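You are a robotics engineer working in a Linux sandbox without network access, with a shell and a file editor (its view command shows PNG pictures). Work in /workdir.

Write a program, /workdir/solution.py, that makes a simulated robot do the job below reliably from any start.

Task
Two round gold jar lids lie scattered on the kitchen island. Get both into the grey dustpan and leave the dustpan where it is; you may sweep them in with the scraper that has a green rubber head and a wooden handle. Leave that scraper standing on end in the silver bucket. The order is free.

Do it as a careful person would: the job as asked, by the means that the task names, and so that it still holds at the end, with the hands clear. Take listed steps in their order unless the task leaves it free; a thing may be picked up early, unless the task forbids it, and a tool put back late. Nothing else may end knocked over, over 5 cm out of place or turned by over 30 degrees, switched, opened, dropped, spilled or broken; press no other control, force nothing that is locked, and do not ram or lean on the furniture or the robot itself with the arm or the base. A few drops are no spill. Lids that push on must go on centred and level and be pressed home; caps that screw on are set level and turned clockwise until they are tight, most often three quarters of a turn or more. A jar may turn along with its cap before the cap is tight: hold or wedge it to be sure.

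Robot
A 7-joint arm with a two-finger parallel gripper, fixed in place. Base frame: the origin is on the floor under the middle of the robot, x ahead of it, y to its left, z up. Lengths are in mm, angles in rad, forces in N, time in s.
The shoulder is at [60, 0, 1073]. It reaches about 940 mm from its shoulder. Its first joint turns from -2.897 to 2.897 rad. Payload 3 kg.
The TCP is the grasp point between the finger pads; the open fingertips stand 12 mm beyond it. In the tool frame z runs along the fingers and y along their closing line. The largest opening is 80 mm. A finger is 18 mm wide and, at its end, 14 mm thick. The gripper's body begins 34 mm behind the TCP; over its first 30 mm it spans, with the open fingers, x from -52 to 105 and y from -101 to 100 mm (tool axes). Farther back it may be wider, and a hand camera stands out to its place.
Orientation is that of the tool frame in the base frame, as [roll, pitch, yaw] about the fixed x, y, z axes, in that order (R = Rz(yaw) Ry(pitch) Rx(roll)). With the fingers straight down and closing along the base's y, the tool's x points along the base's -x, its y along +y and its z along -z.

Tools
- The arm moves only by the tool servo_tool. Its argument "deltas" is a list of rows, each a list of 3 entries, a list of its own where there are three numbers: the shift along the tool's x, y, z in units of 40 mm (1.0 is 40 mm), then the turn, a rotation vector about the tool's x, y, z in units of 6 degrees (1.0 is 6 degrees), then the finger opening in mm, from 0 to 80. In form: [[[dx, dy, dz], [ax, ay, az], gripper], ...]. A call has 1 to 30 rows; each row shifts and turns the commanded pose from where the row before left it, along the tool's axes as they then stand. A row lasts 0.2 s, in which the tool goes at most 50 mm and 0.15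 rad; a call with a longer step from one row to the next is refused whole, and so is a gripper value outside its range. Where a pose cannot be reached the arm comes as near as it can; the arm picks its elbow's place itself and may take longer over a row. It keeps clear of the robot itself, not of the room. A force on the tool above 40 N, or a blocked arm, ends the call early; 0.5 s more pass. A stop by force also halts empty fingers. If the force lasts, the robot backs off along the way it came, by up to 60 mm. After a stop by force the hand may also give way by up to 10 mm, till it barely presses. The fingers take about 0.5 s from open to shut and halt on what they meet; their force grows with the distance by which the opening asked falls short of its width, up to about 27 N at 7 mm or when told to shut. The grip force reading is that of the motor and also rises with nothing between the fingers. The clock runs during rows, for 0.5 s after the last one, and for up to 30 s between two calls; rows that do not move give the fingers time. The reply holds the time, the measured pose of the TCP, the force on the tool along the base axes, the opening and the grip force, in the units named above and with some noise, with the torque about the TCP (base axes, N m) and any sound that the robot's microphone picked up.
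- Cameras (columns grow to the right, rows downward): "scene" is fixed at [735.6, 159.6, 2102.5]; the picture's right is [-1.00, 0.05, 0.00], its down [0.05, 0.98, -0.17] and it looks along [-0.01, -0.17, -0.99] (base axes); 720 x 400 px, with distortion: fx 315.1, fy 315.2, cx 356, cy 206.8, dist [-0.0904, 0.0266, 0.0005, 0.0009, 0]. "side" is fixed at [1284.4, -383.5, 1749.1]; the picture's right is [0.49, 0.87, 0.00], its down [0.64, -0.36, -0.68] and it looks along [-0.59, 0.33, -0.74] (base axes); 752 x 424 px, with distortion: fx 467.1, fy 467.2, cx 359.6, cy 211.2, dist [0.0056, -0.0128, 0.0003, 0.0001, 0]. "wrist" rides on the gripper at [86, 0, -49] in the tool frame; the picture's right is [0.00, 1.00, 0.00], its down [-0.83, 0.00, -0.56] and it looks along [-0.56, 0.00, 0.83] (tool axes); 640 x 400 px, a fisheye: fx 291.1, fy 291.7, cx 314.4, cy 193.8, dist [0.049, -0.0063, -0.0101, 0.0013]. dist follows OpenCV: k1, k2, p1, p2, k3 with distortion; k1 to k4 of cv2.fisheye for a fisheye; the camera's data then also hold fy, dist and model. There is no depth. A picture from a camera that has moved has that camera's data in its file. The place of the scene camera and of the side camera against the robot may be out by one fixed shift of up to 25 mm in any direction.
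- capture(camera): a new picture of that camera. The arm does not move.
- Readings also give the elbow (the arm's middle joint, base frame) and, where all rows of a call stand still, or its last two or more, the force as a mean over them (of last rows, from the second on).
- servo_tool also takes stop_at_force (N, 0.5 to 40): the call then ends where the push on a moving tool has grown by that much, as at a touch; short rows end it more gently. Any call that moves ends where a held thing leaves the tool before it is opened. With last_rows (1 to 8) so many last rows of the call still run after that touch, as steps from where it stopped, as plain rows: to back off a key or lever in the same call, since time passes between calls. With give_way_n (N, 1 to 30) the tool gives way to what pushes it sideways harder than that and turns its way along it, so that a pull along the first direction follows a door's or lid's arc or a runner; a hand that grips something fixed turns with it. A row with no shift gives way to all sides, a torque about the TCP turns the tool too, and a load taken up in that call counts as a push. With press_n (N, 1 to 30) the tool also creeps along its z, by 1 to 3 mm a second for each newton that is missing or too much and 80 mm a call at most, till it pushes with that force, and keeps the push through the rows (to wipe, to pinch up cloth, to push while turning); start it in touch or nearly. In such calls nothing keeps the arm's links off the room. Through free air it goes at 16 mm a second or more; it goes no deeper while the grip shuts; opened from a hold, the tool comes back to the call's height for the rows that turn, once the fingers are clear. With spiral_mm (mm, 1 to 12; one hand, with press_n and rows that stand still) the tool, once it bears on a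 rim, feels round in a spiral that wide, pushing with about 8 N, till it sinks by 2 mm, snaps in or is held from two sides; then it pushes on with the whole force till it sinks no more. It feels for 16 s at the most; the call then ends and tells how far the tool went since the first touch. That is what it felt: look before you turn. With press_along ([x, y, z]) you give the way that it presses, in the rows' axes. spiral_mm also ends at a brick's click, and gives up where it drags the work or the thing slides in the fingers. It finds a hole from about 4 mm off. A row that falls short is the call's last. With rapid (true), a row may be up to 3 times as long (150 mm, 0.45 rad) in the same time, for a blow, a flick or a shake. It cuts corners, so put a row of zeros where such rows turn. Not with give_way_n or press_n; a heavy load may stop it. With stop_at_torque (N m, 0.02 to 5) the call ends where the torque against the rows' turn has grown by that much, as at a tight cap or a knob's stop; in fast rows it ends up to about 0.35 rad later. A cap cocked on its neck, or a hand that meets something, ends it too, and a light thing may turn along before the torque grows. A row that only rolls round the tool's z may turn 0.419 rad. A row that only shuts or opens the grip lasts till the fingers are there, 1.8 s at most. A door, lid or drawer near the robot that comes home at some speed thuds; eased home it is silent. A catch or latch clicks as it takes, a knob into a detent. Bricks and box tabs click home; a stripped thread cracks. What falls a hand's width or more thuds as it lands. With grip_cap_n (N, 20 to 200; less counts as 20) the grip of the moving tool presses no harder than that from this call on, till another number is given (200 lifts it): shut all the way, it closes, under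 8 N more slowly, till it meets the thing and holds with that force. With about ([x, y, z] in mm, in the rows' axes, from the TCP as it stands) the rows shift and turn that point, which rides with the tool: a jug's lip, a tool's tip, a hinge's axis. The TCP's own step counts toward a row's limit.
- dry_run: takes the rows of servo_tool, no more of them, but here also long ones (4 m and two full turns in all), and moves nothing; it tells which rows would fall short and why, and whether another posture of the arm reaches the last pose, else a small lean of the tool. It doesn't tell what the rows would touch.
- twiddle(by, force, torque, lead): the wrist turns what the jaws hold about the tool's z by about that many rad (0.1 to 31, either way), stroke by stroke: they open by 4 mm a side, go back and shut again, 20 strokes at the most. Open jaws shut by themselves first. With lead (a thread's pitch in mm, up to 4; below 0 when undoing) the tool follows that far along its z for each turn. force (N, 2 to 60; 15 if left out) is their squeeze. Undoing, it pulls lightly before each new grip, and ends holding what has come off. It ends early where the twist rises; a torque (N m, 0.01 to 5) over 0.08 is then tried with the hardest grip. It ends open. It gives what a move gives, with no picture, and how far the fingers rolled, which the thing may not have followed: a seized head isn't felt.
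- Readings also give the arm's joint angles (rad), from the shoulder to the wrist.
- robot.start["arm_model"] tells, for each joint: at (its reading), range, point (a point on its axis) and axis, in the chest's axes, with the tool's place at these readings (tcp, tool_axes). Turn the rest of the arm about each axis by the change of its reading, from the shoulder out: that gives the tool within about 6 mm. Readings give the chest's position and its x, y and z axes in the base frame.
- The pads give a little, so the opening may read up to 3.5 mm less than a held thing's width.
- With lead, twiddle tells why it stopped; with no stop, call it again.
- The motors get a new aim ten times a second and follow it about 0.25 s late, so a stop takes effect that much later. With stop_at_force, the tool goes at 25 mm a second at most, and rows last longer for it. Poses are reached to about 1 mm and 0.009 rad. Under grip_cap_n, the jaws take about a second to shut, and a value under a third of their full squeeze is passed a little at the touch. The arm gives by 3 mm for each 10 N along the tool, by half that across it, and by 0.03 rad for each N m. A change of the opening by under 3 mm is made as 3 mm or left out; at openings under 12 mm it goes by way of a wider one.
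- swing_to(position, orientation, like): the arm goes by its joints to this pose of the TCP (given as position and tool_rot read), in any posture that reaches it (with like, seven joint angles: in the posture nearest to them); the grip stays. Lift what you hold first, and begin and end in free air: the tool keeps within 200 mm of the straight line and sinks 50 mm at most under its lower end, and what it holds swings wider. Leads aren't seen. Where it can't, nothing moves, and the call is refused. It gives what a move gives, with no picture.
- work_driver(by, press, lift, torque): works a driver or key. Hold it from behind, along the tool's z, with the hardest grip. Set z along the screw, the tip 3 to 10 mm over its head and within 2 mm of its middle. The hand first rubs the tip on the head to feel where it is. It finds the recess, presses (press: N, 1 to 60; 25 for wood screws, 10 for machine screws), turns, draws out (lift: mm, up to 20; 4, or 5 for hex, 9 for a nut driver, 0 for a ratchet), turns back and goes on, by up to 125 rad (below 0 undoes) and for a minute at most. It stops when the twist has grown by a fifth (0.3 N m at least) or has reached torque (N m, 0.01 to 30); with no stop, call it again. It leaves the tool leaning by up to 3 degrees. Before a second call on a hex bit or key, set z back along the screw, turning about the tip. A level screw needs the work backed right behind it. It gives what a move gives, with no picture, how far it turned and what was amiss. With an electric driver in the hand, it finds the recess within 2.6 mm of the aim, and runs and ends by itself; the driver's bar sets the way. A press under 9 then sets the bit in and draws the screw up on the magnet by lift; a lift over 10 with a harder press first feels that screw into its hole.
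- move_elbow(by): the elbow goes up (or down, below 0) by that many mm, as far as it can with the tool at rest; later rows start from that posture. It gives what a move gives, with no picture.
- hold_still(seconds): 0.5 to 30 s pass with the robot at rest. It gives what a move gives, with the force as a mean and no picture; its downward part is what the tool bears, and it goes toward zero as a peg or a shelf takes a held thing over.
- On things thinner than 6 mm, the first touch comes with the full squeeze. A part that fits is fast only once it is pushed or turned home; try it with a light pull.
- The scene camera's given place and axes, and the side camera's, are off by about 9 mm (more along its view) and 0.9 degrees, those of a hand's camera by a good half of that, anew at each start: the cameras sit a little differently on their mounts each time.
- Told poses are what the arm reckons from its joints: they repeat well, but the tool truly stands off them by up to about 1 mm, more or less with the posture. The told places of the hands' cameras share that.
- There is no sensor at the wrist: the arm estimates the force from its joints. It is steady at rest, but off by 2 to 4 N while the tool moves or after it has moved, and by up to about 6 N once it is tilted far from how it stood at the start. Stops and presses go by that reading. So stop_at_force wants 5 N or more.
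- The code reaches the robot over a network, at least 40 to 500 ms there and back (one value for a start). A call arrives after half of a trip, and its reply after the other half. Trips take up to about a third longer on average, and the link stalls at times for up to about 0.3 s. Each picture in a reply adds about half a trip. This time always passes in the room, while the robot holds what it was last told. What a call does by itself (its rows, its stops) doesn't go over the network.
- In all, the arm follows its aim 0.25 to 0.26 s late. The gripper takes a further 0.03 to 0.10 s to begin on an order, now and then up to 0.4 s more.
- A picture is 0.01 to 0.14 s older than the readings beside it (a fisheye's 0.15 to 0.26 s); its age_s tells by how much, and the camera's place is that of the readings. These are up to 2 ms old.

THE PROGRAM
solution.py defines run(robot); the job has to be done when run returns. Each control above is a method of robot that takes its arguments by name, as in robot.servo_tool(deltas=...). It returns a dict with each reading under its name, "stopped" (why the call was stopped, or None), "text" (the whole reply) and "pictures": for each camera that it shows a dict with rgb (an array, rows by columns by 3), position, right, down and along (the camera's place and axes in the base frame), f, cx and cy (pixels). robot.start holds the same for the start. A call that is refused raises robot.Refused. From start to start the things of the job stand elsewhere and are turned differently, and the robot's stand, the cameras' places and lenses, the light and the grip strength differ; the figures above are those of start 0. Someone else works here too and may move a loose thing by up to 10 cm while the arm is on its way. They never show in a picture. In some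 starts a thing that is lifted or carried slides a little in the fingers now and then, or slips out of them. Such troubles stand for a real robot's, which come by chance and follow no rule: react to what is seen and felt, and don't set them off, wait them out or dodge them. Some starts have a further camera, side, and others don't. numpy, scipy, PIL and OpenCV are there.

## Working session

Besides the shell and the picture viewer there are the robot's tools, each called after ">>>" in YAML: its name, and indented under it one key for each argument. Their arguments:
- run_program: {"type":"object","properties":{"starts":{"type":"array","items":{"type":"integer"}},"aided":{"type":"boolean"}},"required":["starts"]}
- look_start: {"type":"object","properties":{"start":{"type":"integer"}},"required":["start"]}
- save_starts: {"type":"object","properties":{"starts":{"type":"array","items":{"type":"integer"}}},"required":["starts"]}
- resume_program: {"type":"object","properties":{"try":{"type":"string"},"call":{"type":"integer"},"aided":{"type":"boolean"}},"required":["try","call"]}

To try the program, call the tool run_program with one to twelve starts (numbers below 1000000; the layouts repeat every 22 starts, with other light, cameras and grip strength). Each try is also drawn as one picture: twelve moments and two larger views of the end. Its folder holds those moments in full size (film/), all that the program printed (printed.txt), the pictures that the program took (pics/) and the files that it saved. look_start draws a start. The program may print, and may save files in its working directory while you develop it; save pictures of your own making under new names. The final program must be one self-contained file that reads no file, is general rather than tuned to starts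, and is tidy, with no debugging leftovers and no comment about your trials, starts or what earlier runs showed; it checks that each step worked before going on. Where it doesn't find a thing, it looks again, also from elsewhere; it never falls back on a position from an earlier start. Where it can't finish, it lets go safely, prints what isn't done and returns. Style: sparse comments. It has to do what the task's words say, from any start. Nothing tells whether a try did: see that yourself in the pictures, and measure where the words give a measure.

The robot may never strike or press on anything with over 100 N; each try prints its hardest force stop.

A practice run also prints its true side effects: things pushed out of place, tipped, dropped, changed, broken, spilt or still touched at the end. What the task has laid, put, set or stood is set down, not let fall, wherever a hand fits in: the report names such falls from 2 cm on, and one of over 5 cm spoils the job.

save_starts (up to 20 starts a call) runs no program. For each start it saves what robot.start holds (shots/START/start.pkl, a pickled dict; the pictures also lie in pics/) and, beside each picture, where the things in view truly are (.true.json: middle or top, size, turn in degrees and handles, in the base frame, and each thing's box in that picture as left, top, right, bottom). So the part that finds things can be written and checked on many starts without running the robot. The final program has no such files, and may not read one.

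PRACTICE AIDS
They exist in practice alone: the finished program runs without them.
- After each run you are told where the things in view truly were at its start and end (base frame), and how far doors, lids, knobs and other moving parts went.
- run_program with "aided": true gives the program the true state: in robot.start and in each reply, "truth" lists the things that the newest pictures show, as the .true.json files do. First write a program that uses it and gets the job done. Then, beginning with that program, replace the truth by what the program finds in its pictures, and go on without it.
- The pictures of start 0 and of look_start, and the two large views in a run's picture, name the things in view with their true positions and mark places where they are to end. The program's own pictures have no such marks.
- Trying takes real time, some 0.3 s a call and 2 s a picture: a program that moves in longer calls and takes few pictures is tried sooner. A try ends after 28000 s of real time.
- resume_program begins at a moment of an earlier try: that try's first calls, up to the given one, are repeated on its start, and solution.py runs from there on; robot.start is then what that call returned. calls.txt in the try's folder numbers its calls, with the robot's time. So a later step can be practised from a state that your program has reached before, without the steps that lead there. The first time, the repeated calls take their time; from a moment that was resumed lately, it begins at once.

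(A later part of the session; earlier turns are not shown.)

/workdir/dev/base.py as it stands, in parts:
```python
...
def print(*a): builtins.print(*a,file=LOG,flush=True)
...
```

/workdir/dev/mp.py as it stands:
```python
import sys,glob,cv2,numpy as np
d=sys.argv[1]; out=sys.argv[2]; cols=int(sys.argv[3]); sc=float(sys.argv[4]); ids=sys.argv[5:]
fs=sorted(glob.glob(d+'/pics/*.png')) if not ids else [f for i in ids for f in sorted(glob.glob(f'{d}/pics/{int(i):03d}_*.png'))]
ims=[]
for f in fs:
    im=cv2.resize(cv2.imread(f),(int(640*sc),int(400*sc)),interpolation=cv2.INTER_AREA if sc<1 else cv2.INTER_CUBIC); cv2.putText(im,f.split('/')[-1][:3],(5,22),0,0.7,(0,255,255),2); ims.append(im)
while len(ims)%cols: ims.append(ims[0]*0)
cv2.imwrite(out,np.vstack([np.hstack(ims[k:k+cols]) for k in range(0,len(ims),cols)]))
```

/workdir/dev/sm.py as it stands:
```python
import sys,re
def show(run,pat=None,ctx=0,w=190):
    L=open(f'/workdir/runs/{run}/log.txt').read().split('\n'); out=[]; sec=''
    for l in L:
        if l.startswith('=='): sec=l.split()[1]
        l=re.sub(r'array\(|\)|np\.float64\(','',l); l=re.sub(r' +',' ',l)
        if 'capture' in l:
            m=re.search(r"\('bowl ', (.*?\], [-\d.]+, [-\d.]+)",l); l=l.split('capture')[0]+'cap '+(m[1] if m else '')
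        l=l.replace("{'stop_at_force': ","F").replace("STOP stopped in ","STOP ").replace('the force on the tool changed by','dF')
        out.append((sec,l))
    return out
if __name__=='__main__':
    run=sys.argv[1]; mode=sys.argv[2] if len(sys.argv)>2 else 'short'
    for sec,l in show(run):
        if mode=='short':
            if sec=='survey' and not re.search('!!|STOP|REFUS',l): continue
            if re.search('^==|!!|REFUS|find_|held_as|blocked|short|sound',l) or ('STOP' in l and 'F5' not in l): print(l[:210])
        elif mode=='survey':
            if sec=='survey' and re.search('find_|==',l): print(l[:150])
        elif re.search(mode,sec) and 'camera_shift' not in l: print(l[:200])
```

```bash
cd /workdir && python dev/sm.py 012_start2 'stand_in|move_lid|let_go' | cut -c1-150 | grep -B32 "keep changing" | head -36;  for r in 4 20 6 9 12 16; do grep "keep changing" runs/012_start$r/log.txt | grep -v approach | cut -c1-30 | tr '\n' ' '; echo; done
```

```text
 #29 swing 0 t 67.5 p [711.1, 227.0, 998.8] F [-1.7, 1.4, 1.3] gap 80.0 q [ 0.36 0.38 -0.02 1.82 -0.02 0.69 0.1 ] 
 best {'tilt': 0.25, 'gap': 80.0, 'cost': 9.34} [711.3 227.03 933.11]
 #30 cap [851.0, 348.0, 919.0], 176.0, 0
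 find_lids [[[716.67, 228.38, 26.67], 1.0]]
 #31 servo 1 {} t 69.7 p [715.1, 228.6, 997.4] F [-2.9, 1.4, 1.1] gap 80.0 q [ 0.35 0.39 -0.02 1.8 -0.01 0.7 0.08] 
 final {'tilt': 0.25, 'gap': 80.0, 'cost': 9.96} [714.76 227.86 933.11]
 #32 servo 13 F6} t 72.9 p [714.4, 226.4, 933.0] F [-1.3, 1.5, 1.4] gap 80.0 q [ 0.35 0.48 -0.02 1.85 -0.02 0.56 0.09] 
 #33 servo 3 {} t 74.4 p [714.4, 226.4, 933.1] F [-1.4, 1.5, 1.4] gap 52.8 q [ 0.35 0.48 -0.02 1.85 -0.02 0.56 0.09] 
 #34 servo 4 {} t 75.9 p [714.9, 228.1, 967.8] F [-2.0, 2.6, -2.0] gap 52.8 q [ 0.35 0.43 -0.02 1.82 -0.02 0.65 0.09] 
 #35 servo 25 {} t 83.5 p [567.8, 308.8, 1003.3] F [0.4, 0.2, -0.8] gap 52.8 q [ 0.07 0.27 0.45 1.92 0.14 1.05 -1.94] 
 #36 servo 13 {} t 86.8 p [567.9, 310.7, 968.3] F [-1.8, 0.7, 0.3] gap 52.8 q [ 0.07 0.32 0.45 1.95 0.13 0.97 -1.95] 
 best {'cost': 6.41} [452.25 307.46 936.11]
 #37 cap [851.0, 348.0, 919.0], 176.0, 0
 find_lip [[550.86, 242.76, -0.03], 0.87]
 #38 servo 12 {} t 92.9 p [566.9, 310.4, 1003.9] F [-0.9, 0.5, -0.9] gap 52.8 q [ 0.07 0.27 0.45 1.92 0.14 1.05 -1.95] 
 #39 servo 13 {} t 96.1 p [567.5, 309.5, 968.2] F [-1.3, 2.1, 2.7] gap 52.8 q [ 0.07 0.32 0.45 1.95 0.13 0.98 -1.95] 
 best {'cost': 6.41} [452.25 307.46 936.11]
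 #40 cap [851.0, 348.0, 919.0], 176.0, 0
 find_lip [[552.07, 241.56, -0.01], 0.88]
 #41 servo 12 {} t 101.9 p [567.2, 309.6, 1004.4] F [-0.9, 0.9, -1.3] gap 52.8 q [ 0.06 0.27 0.45 1.92 0.14 1.06 -1.95] 
 #42 servo 13 {} t 105.1 p [567.5, 309.3, 967.7] F [-2.3, 1.2, 0.3] gap 52.8 q [ 0.07 0.32 0.45 1.96 0.12 0.97 -1.94] 
 best {'cost': 6.41} [452.25 307.46 936.11]
 #43 cap [851.0, 348.0, 919.0], 176.0, 0
 find_lip [[551.82, 241.34, -0.01], 0.88]
 #44 servo 12 {} t 110.8 p [567.2, 309.0, 1002.5] F [-0.2, -0.3, -1.0] gap 52.8 q [ 0.07 0.27 0.45 1.92 0.13 1.05 -1.94] 
 #45 servo 13 {} t 114.1 p [567.1, 308.8, 967.8] F [-1.3, 0.5, 1.7] gap 52.8 q [ 0.07 0.32 0.45 1.95 0.12 0.98 -1.94] 
 best {'cost': 6.41} [452.25 307.46 936.11]
 #46 cap [851.0, 348.0, 919.0], 176.0, 0
 find_lip [[550.51, 239.46, -0.03], 0.87]
 #47 servo 12 {} t 119.6 p [567.0, 308.4, 1003.3] F [-0.9, -0.1, -1.3] gap 52.8 q [ 0.06 0.27 0.45 1.92 0.14 1.06 -1.94] 
 #48 servo 13 {} t 122.8 p [567.5, 309.8, 968.3] F [-1.7, 0.9, 1.8] gap 52.8 q [ 0.07 0.32 0.45 1.96 0.13 0.97 -1.94] 
 best {'cost': 6.41} [452.25 307.46 936.11]
!! Failed in approach the things keep changing their places
!! Failed in move_lid the things keep changing their places
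!! Failed in move_lid the thin !! Failed in move_lid the thin !! Failed in move_lid the thin 
!! Failed in move_lid the thin !! Failed in move_lid the thin 
!! Failed in move_lid the thin !! Failed in move_lid the thin 
!! Failed in move_lid the thin !! Failed in move_lid the thin 
!! Failed in move_lid the thin !! Failed in move_lid the thin !! Failed in move_lid the thin !! Failed in move_lid the thin 
!! Failed in move_lid the thin !! Failed in move_lid the thin 
```

```bash
cd /workdir && for r in 4 20 5 6 2 9 12 16; do echo "# $r"; python dev/sm.py 012_start$r 'stand_in' | cut -c1-130 | tail -13 | grep -v "best\|final\| servo 1 {}" | sed 's/q \[.*//' | tail -9 | grep -v "servo 3 \|servo 20\|servo 19"; done
```

```text
# 4
 find_bucket [[906.27, 177.15], 0.43]
 #199 servo 21 F6} t 528.0 p [802.7, 208.1, 1155.9] F [-0.2, 6.1, -0.9] gap 46.4 
 #200 servo 29 F5} t 531.9 p [808.2, 207.2, 1138.5] F [-2.8, 4.9, -0.3] gap 46.4 
 #201 cap [849.0, 196.0, 1052.0], 162.0, 110
 #203 cap [848.0, 195.0, 1052.0], 162.0, 111
 #204 servo 9 {} t 537.3 p [782.3, 213.3, 1216.2] F [-0.1, 5.1, -1.3] gap 80.0 
# 20
 find_bucket [[909.58, 125.83], 0.35]
 #161 servo 21 F6} t 451.4 p [798.7, 157.4, 1166.0] F [0.1, -0.9, -2.1] gap 48.5 
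 #162 servo 28 F5} t 455.6 p [804.4, 155.4, 1147.8] F [-0.9, -0.2, -1.8] gap 48.5 
 #163 cap [848.0, 144.0, 1052.0], 164.0, 110
 #165 cap [881.0, 132.0, 1029.0], 158.0, 130
 #166 servo 9 {} t 461.9 p [777.5, 163.0, 1227.7] F [-0.3, -0.2, -3.7] gap 79.5 
# 5
 find_bucket [[909.3 , 231.66], 0.67]
 #96 servo 15 F6} t 226.3 p [809.1, 266.3, 1158.5] F [-1.6, 1.5, -3.4] gap 46.3 
 #97 servo 28 F5} t 230.0 p [814.7, 264.4, 1141.4] F [-2.3, 0.3, -1.6] gap 46.3 
 #98 cap [854.0, 251.0, 1053.0], 160.0, 109
 #100 cap [851.0, 251.0, 1052.0], 160.0, 111
 #101 servo 9 {} t 234.8 p [788.5, 273.2, 1221.0] F [-2.6, 1.0, -3.6] gap 80.1 
# 6
 find_bucket [[523.65, 773.03], 0.43]
 #200 servo 15 F6} t 529.7 p [417.4, 711.0, 1163.1] F [5.4, 3.5, 3.1] gap 47.8 
 #201 servo 28 F5} t 533.8 p [423.2, 714.6, 1143.8] F [4.3, 4.0, 3.3] gap 47.8 
 #202 cap [463.0, 738.0, 1052.0], -151.0, 111
 #204 cap [496.0, 748.0, 1029.0], -161.0, 130
 #205 servo 9 {} t 539.0 p [398.4, 699.5, 1224.5] F [4.5, 3.1, 1.5] gap 79.7 
# 2
 find_bucket [[912.52, 174.28], 0.39]
 #125 servo 21 F6} t 314.2 p [794.0, 210.3, 1167.9] F [-0.5, 2.5, -0.5] gap 48.5 
 #126 servo 28 F5} t 318.7 p [801.4, 207.9, 1142.8] F [-3.5, 4.7, 3.0] gap 48.5 
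 #127 cap [850.0, 193.0, 1050.0], 162.0, 113
 #129 cap [849.0, 193.0, 1050.0], 162.0, 113
 #130 servo 10 {} t 324.3 p [773.2, 215.7, 1229.9] F [-1.1, 3.8, 0.2] gap 80.0 
# 9
 find_bucket [[897.5 , 233.12], 0.26]
 #153 servo 22 F6} t 379.8 p [779.5, 227.4, 1177.6] F [0.1, 1.6, -0.1] gap 50.5 
 #154 servo 28 F5} t 384.6 p [789.0, 226.8, 1153.2] F [-1.9, 1.7, 0.0] gap 50.5 
 #155 cap [845.0, 225.0, 1050.0], 177.0, 113
 #157 cap [845.0, 226.0, 1049.0], 178.0, 114
 #158 servo 10 {} t 390.0 p [758.5, 229.1, 1240.0] F [-0.3, 1.2, -1.0] gap 79.6 
# 12
 #208 servo 2 {} t 604.6 p [453.5, 737.4, 1365.5] F [1.8, -2.5, 2.4] gap 48.3 
 #211 servo 15 F6} t 618.8 p [409.9, 716.8, 1162.5] F [2.4, -1.6, 2.1] gap 48.3 
 #212 servo 27 F5} t 623.3 p [416.8, 719.9, 1142.7] F [0.4, -2.7, 3.6] gap 48.3 
 #213 cap [462.0, 741.0, 1051.0], -156.0, 112
 #215 cap [462.0, 740.0, 1051.0], -156.0, 112
 #216 servo 9 {} t 630.1 p [390.4, 707.5, 1225.0] F [2.4, -3.8, 1.6] gap 80.1 
# 16
 find_bucket [[908.81, 179.83], 0.42]
 #159 servo 21 F6} t 459.4 p [806.3, 212.7, 1156.8] F [2.3, 1.6, 3.9] gap 46.2 
 #160 servo 29 F5} t 463.4 p [811.4, 211.9, 1140.3] F [3.8, 2.0, 3.8] gap 46.2 
 #161 cap [851.0, 200.0, 1053.0], 161.0, 109
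 #163 cap [850.0, 200.0, 1052.0], 161.0, 110
 #164 servo 9 {} t 469.8 p [785.3, 218.5, 1218.0] F [2.5, 0.5, 2.6] gap 80.0 
```

```bash
cd /workdir && python - <<'EOF'
import json,glob
seen=set()
for f in sorted(glob.glob('shots/[01]/pics/*.true.json')):
    d=json.load(open(f))
    for t in d['things']:
        if (t['name'],tuple(t)) not in seen and ('bucket' in t['name'] or 'scraper' in t['name'] or 'dustpan' in t['name']): seen.add((t['name'],tuple(t))); print(t)
    print({k:v for k,v in d.items() if k!='things'})
    break
EOF
python dev/mp.py runs/012_start20 dev/m1.png 2 1 163 165 2>&1; ls runs/012_start20/pics | tail -8
```

```text
{'name': 'dustpan', 'centre': [850.0, 318.0, 947.0], 'size': [343.0, 245.0, 64.0], 'yaw': -90.0, 'tilt': 0, 'foot_top_z': [915.0, 979.0], 'handles': [[850.0, 436.0, 964.0]], 'box': [284, 258, 356, 362]}
{'name': 'bowl scraper', 'centre': [940.0, -101.0, 919.0], 'size': [280.0, 53.0, 9.0], 'yaw': 180.0, 'tilt': 0, 'foot_top_z': [915.0, 924.0], 'box': [255, 187, 329, 201]}
{'name': 'ice bucket', 'top': [780.0, -210.0, 919.0], 'size': [107.0, 107.0], 'yaw': 180.0}
{'time_s': 0.0}
Traceback (most recent call last):
  File "/workdir/dev/mp.py", line 8, in <module>
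    cv2.imwrite(out,np.vstack([np.hstack(ims[k:k+cols]) for k in range(0,len(ims),cols)]))
                    ~~~~~~~~~^^^^^^^^^^^^^^^^^^^^^^^^^^^^^^^^^^^^^^^^^^^^^^^^^^^^^^^^^^^^
ValueError: need at least one array to concatenate
202_wrist.json
202_wrist.png
204_wrist.json
204_wrist.png
210_wrist.json
210_wrist.png
212_wrist.json
212_wrist.png
```

```bash
cd /workdir; ls; wc -l src/*; cat src/a_head.py src/b_see.py
```

```text
build.py
dev
pics
runs
shots
solution.py
src
start0
   97 src/a_head.py
  260 src/b_see.py
  158 src/c_arm.py
  321 src/d_plan.py
  251 src/e_job.py
 1087 total
"""Puts the two jar lids into the dustpan and stands the scraper in the bucket.

Lengths are in mm and angles in rad, in the robot's base frame unless noted.
"""
import time
from contextlib import suppress
from itertools import islice
from types import SimpleNamespace

import cv2
import numpy as np
from scipy import ndimage
from scipy.sparse.csgraph import dijkstra
from scipy.spatial import ConvexHull
from scipy.spatial.transform import Rotation as Rot

COUNTER = 915.0
STOOL_TOP = 1098.0
LID_HEIGHT = 15.0
SCRAPER_HALF, SCRAPER_THICK, NECK = 140.0, 9.0, 57.0
RIM_Z, RIM_R, FLOOR_Z, FLOOR_R = COUNTER + 170, 90.0, COUNTER + 4, 76.0
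LEAN_R = 74.0  # from the bucket's axis to the middle of a handle that leans on the rim
PAN_HALF, PAN_DEPTH, PAN_WALL, PAN_SLOPE, PAN_FLOOR, LIP = 121.0, 213.0, 58.0, 151.0, 3.0, 45.0
PLANT_Z, PLANT_R = (1085.0, 1190.0), (60.0, 190.0)
OPEN = 80.0
STRETCHED = 0.52  # the elbow joint's angle at full reach
PINCH = np.array([0.0, 0.0, 8.0])  # where the pads meet a flat thing, in tool axes
UP, ACROSS = np.array([0.0, 0.0, 1.0]), np.array([0.0, 1.0, 0.0])


class Failed(Exception):
    """A step did not work out; the job may try it again."""


def grid(*axes):
    return np.stack(np.meshgrid(*axes, indexing="ij"), -1).reshape(-1, len(axes)).astype(float)


def with_turns(xy, count):
    return np.c_[xy.repeat(count, 0), np.tile(np.arange(count) * 2 * np.pi / count, len(xy))]


def ramp(x, low, high):
    return np.clip((x - low) / (high - low), 0, 1)


def wrap(angle):
    return (angle + np.pi) % (2 * np.pi) - np.pi


def toward(angle):
    return np.stack([np.cos(angle), np.sin(angle), np.zeros_like(angle)], -1)


def turn(axis, angle):
    angle, K = np.asarray(angle, float)[..., None, None], np.cross(np.eye(3), axis)
    return np.eye(3) + np.sin(angle) * K + (1 - np.cos(angle)) * (K @ K)


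def apart(a, b):
    """Distance as seen from above."""
    return np.linalg.norm(np.asarray(a)[..., :2] - np.asarray(b)[..., :2], axis=-1)


def at_height(xy, z):
    xy = np.asarray(xy, float)[..., :2]
    return np.concatenate([xy, np.broadcast_to(z, xy.shape[:-1])[..., None]], -1)


def placed(points, p, R):
    """Points of a frame, for each of its poses."""
    return p[..., None, :] + points @ np.swapaxes(R, -1, -2)


def from_local(points, poses):
    """Points of a thing, for each pose (x, y, yaw) of it on the counter."""
    return placed(points, at_height(poses, COUNTER), turn(UP, poses[..., 2]))


def to_local(points, pose):
    return (points - at_height(pose, COUNTER)) @ turn(UP, pose[2])


def climb(score, seeds, step, keep=5, rounds=14):
    """Pattern search from the best seeds. Returns the best point and its score."""
    if not len(seeds):
        return np.zeros(len(step)), -np.inf
    first = np.concatenate([score(seeds[k:k + 3000]) for k in range(0, len(seeds), 3000)])
    x = seeds[np.argsort(-first)[:keep]]
    moves = grid(*[(0, -1, 1)] * len(step)) * step
    for k in range(rounds):
        trial = x[:, None] + moves * 0.75 ** k
        value = score(trial.reshape(-1, len(step))).reshape(len(x), -1)
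        x, best = trial[np.arange(len(x)), value.argmax(1)], value.max(1)
    return x[best.argmax()], best.max()


class View:
    """One hand-camera picture, its camera, and maps of the colours that matter."""

    def __init__(self, picture, shift=0):
        u, _, vt = np.linalg.svd(np.array([picture[k] for k in ("right", "down", "along")], float))
        self.axes = u @ vt
        self.place = np.array(picture["position"], float) + shift
        self.focal = np.array([picture["f"], picture.get("fy", picture["f"])])
        self.centre = np.array([picture["cx"], picture["cy"]])
        self.dist = np.array(picture.get("dist", np.zeros(5)), float)
        self.fisheye = picture.get("model") == "fisheye"

        rgb = cv2.GaussianBlur(np.asarray(picture["rgb"], np.float32), (0, 0), 0.8) + 4
        rows, cols = np.indices(rgb.shape[:2])
        self.hidden = self.fisheye & (np.hypot(cols - self.centre[0], rows - self.centre[1]) > 312)
        grey, peak = rgb.mean(2), rgb.max(2)
        plain = rgb[(grey >= np.percentile(grey, 55)) & (peak <= max(245, np.percentile(peak, 80)))]
        log = np.log(rgb / np.median(plain / plain[:, 1:2], 0))
        red, yellow = log[..., 0] - log[..., 1], log[..., 1] - log[..., 2]
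        self.light = log[..., 1] - np.log(np.median(plain[:, 1]))
        self.strength, self.hue = np.hypot(red, yellow), np.degrees(np.arctan2(yellow, red))
        self.gold = self.colour(78, 15, 0.5)
        self.wood = self.colour(58, 20, 0.35)
        self.green = self.colour(135, 25, 0.35)

    def colour(self, hue, width, strength):
        return ramp(self.strength, 0.08, strength) * ramp(np.abs(self.hue - hue), 1.5 * width, 0.5 * width)

    def clutter(self):
        """1 where the picture shows something else than bare counter."""
        grey = np.uint8(255 * ramp(self.light, -2, 1))
        detail = np.abs(grey.astype(float) - cv2.medianBlur(grey, 21)) * 3 / 255
        return np.max([ramp(detail, 0.08, 0.18), ramp(self.strength, 0.13, 0.25), ramp(self.light, -0.7, -1)], 0)

    def project(self, points):
        x, y, z = np.moveaxis((points - self.place) @ self.axes.T, -1, 0)
        if self.fisheye:
            r = np.hypot(x, y) + 1e-9
            t = np.minimum(np.arctan2(r, z), 1.4)
            gain = t * np.polyval([*self.dist[3::-1], 1], t * t) / r
        else:
            z = np.maximum(z, 1)
            gain = np.polyval([*self.dist[1::-1], 1], np.minimum((x * x + y * y) / z ** 2, 2.5)) / z
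        return np.stack([x * gain, y * gain], -1) * self.focal + self.centre

    def sample(self, image, points):
        """The image's values at these points; NaN where they can't be seen."""
        u, v = np.moveaxis(self.project(points), -1, 0)
        return ndimage.map_coordinates(np.where(self.hidden, np.nan, image), [v, u], order=1, cval=np.nan)

    def paint(self, canvas, corners, value):
        hull = cv2.convexHull(np.int32(16 * self.project(corners)))
        return cv2.fillConvexPoly(canvas, hull, value, shift=4)

    def hide(self, corners):
        self.hidden = self.hidden | (self.paint(np.zeros(self.hidden.shape, np.uint8), corners, 1) > 0)

    def spots(self, image, z, level, spacing):
        """Places at height z where the image exceeds the level."""
        xy = grid(*[np.arange(-800, 800, spacing)] * 2) + self.place[:2]
        xy = xy[np.linalg.norm(xy, axis=1) < 1300]
        return xy[self.sample(image, at_height(xy, z)) > level]

    def contrast(self, image, points, normals, reach):
        """How much higher the image is just inside each edge point than just outside."""
        steps = [self.sample(image, points - d * normals) - self.sample(image, points + d * normals) for d in reach]
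        return np.mean(steps, 0)

    def outline(self, image, poses, rows, reach):
        """Contrast along the silhouette of an upright-sided thing. Rows: x, y, normal's angle, height."""
        points = from_local(at_height(rows, 0), poses)
        normals = toward(poses[:, 2:3] + rows[:, 2])
        points[..., 2] += np.where(((self.place - points) * normals).sum(-1) > 0, 1, rows[:, 3])
        return self.contrast(image, points, normals, reach)


def edge(start, end, count):
    """Outline rows from start to end, each (x, y, height), with the outside on the right; mirrored in y."""
    x, y, z = np.linspace(start, end, count).T
    angle = np.full(count, np.arctan2(start[0] - end[0], end[1] - start[1]))
    return np.r_[np.c_[x, y, angle, z], np.c_[x, -y, -angle, z]]


HEAD_EDGE = np.r_[edge((132, 26, 8), (62, 19, 8), 5), edge((140, 6, 8), (140, 18, 8), 2), edge((57, 15, 8), (57, 13, 8), 1)]
HANDLE_EDGE = np.r_[edge((45, 8.5, 8), (-132, 8.5, 8), 8), edge((-140, 3, 8), (-140, 2, 8), 1)]
PAN_FRONT = edge((0, 10, 2), (0, PAN_HALF - 8, 2), 6)
PAN_SIDES = np.r_[edge((-8, PAN_HALF, 4), (-PAN_SLOPE, PAN_HALF, PAN_WALL), 6),
                  edge((-175, PAN_HALF, PAN_WALL), (-200, PAN_HALF, PAN_WALL), 2)]
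PAN_BACK = edge((-PAN_DEPTH, PAN_HALF - 12, PAN_WALL), (-PAN_DEPTH, 35, PAN_WALL), 3)
LIP_BACK = edge((-LIP, 95, 2), (-LIP, 10, 2), 4)
LIP_SIDES = edge((-6, PAN_HALF, 3), (4 - LIP, PAN_HALF, 12), 4)
HEAD_SOLID = np.array([[x, side * y, z] for x, y, h in ((57, 18.5, 4), (133, 26.5, 4), (140, 21, 2.5))
                       for side in (-1, 1) for z in (-h, h)])
HANDLE_SOLID = grid((-SCRAPER_HALF, NECK), (-8.5, 8.5), (-4, 4))


def average(values, seen=1.0):
    """The mean of what can be seen, scaled down where that is less than this share."""
    return np.nansum(values, -1) / np.maximum(np.isfinite(values).sum(-1), seen * values.shape[-1])


def camera_shift(picture, tcp, R):
    """Where the hand camera truly sits against its told place (tool axes), judged by the open fingers."""
    view = View(picture)
    marks = np.array([[9, 49.5, z, 0, -1, 0] for z in (-3, 0, 3, 6, 9)] + [[x, 49.5, -5, 0, 0, 1] for x in (-7, -4, -1, 2, 5, 7)]
                     + [[9, 54.5, z, 0, 1, 0] for z in (-2, 2, 6, 9)] + [[9, y, 11, 0, 0, 1] for y in (43, 46, 48, 51, 53)])
    marks = np.r_[marks, marks * [1, -1, 1, 1, -1, 1]]
    on_dark_pad = np.tile(np.arange(20) < 11, 2)

    def score(shifts):
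        steps = view.contrast(view.light, tcp + (marks[:, :3] - shifts[:, None]) @ R.T, marks[:, 3:] @ R.T, (0.5, 1.2))
        return average(np.tanh(2 * np.where(on_dark_pad, steps, np.abs(steps))))

    return climb(score, grid(*[np.arange(-15, 15.1, 1.5)] * 3), (0.7, 0.7, 0.7))[0]


def find_lids(view):
    """A list of (x, y, radius) with their scores."""
    around = toward(np.linspace(0, 2 * np.pi, 24, endpoint=False))

    def score(lids):
        points = at_height(lids, COUNTER + 2)[:, None] + around * lids[:, 2, None, None]
        points[..., 2] += np.where(((view.place - points) * around).sum(-1) > 0, 0, LID_HEIGHT - 2)
        return average(view.contrast(view.gold, points, around, (1.5, 4, 9))) * (np.abs(lids[:, 2] - 29) < 6)

    found = []
    seeds = view.spots(view.gold, COUNTER + 8, 0.5, 6)
    while len(found) < 4:
        lid, value = climb(score, np.c_[seeds, np.full(len(seeds), 29)], (4, 4, 2), keep=2)
        if value < 0.4:
            break
        found.append((lid, value))
        seeds = seeds[np.linalg.norm(seeds - lid[:2], axis=1) > 42]
    return found


def find_scraper(view, near=None):
    """The lying scraper's middle and the direction of its head, and a score."""
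    seen = 1.0 if near is None else 0.4

    def middle(heads):
        return heads - 100 * toward(heads[..., 2])

    def score(heads):
        head = average(view.outline(view.green, middle(heads), HEAD_EDGE, (1.5, 4, 10)), seen)
        handle = average(view.outline(view.wood, middle(heads), HANDLE_EDGE, (1.5, 4, 8)), seen)
        return (head + handle) / 4 + np.minimum(head, handle) / 2 - (0 if near is None else apart(middle(heads), near) / 600)

    seeds = with_turns(view.spots(view.green * (view.light > -1.6), COUNTER + 8, 0.6, 12), 90)
    seeds = seeds[view.sample(view.wood, at_height(middle(seeds), COUNTER + 8)) > 0.3]
    if near is not None:
        seeds = np.r_[seeds, near + 100 * toward(near[2]) + grid((-10, 0, 10), (-10, 0, 10), (-0.05, 0, 0.05))]
    head, value = climb(score, seeds, (5, 5, 0.03))
    return middle(head), value


def dark_edges(view, poses, rows, level):
    return np.tanh(view.outline(-view.light, poses, rows, (2, 5, 12)) / level)


def find_pan(view):
    """The middle of the lip's front edge and the direction of the mouth, and a score."""
    def score(poses):
        parts = ((PAN_FRONT, 0.8, 0.35), (PAN_SIDES, 0.5, 0.3), (PAN_BACK, 0.5, 0.1), (LIP_BACK, 0.4, 0.25))
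        return sum(weight * average(dark_edges(view, poses, rows, level)) for rows, level, weight in parts)

    seeds = with_turns(view.spots(-view.light, COUNTER + 2, 0.6, 14), 45)
    seeds += LIP / 2 * toward(seeds[:, 2])
    for x, y, brighter in ((20, 0, 0.5), (-80, 0, 0.1), (20, 70, 0.5), (20, -70, 0.5)):
        lip, beside = view.sample(view.light, from_local(np.array([[-LIP / 2, y, 2], [x, y, 2]]), seeds)).T
        seeds = seeds[~(beside - lip < brighter)]
    return climb(score, seeds, (6, 6, 0.05))


def find_lip(view, near):
    """As find_pan, close to a known pose and from close by, where little more than the lip is in view."""
    def score(poses):
        parts = ((PAN_FRONT, 0.8), (LIP_BACK, 0.4), (LIP_SIDES, 0.8), (LIP_SIDES, 0.8))
        return average(np.hstack([dark_edges(view, poses, *part) for part in parts]), 0.35)

    return climb(score, near + grid(*[np.arange(-12, 13, 4)] * 2, (-0.03, 0, 0.03)), (2, 2, 0.01))


def find_bucket(view, near=None):
    """The bucket's middle, from the circle of its rim, and a score."""
    around = toward(np.linspace(0, 2 * np.pi, 72, endpoint=False))

    def score(places):
        rim = at_height(places, RIM_Z)[:, None] + (RIM_R - 1.5) * around
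        across = np.abs(view.contrast(view.light, rim, around, (3,)))
        along = np.abs(view.contrast(view.light, rim, np.cross(UP, around), (3,)))
        return average((across - along) / (across + along + 0.12), 1.0 if near is None else 0.4)

    seeds = view.spots(view.light, RIM_Z, -np.inf, 6) if near is None else near + grid(*[np.arange(-9, 10, 3)] * 2)
    return climb(score, seeds, (3, 3), keep=12)


def find_vase(view):
    """The middle of the green vase that holds the bouquet, and a score."""
    green = view.colour(125, 35, 0.3) * (view.light < -0.4)
    angle = np.r_[np.linspace(-1.1, 1.1, 6), np.repeat([-np.pi / 2, np.pi / 2], 4)]
    height = np.r_[np.full(6, 3), np.tile([50, 85, 120, 155], 2)]

    def score(places):
        away = view.place[:2] - places
        normals = toward(np.arctan2(away[:, 1:], away[:, :1]) + angle)
        points = at_height(places, COUNTER)[:, None] + 46 * normals + height[:, None] * UP
        steps = view.contrast(green, points, normals, (6, 16))
        return np.minimum(average(steps[:, :6]), average(steps[:, 6:])) / 2 + average(steps) / 2

    return climb(score, view.spots(green, COUNTER + 20, 0.5, 10), (5, 5))


def in_hand(points, hold):
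    """Scraper points in tool axes; hold = (x, z, angle about y) of the scraper's middle."""
    return points @ turn(ACROSS, hold[2]).T + [hold[0], 0, hold[1]]


def find_held(view, tcp, R, hold):
    """How the scraper lies between the fingers, which it may have slid through and pivoted in."""
    gain = [np.where(view.hidden, 0, weight * (2 * image - 1)) for weight, image in ((3, view.wood), (1, view.green))]

    def moved(slide, rise, pivot):
        x, _, z = turn(ACROSS, pivot) @ (in_hand(np.array([slide, 0, rise]), hold) - PINCH) + PINCH
        return np.array([x, z, hold[2] + pivot])

    def match(change):
        canvas = np.zeros(view.hidden.shape, np.uint8)
        for value, solid in ((1, HANDLE_SOLID), (2, HEAD_SOLID)):
            view.paint(canvas, tcp + in_hand(solid, moved(*change)) @ R.T, value)
        return gain[0][canvas == 1].sum() + gain[1][canvas == 2].sum() - 15 * change[1] ** 2 + 2e4 * min(change[2], 0)

    seeds = grid(np.arange(-24, 25, 6), (-2, 2), np.arange(0, 1.2, 0.07))
    change, value = climb(lambda changes: np.array([match(c) for c in changes]), seeds, (3, 1.5, 0.04), keep=3, rounds=8)
    return moved(*change), value


def find_standing(views, bucket):
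    """The head of a scraper that stands on the bucket's floor and leans on its rim, and a score."""
    def axis(poses):
        foot = at_height(bucket + poses[:, :2], FLOOR_Z)
        up = at_height(bucket, RIM_Z) + (FLOOR_R + 2) * toward(poses[:, 2]) - foot
        return foot, up / np.linalg.norm(up, axis=1, keepdims=True)

    def score(poses):
        foot, up = axis(poses)
        head = foot[:, None] + np.linspace(208, 272, 5)[:, None] * up[:, None]
        values = []
        for view in views:
            side = np.cross(head - view.place, up[:, None])
            side *= 40 / np.linalg.norm(side, axis=-1, keepdims=True)
            beside = np.fmin(view.sample(view.green, head + side), view.sample(view.green, head - side))
            values.append(average(view.sample(view.green, head) - np.nan_to_num(beside)))
        return np.sort(values, 0)[-2:].min(0) * (apart(poses, (0, 0)) < FLOOR_R - 6)

    pose, value = climb(score, with_turns(grid(*[np.arange(-60, 61, 15)] * 2), 48), (8, 8, 0.07))
    foot, up = axis(pose[None])
    return (foot + 240 * up)[0], value
```

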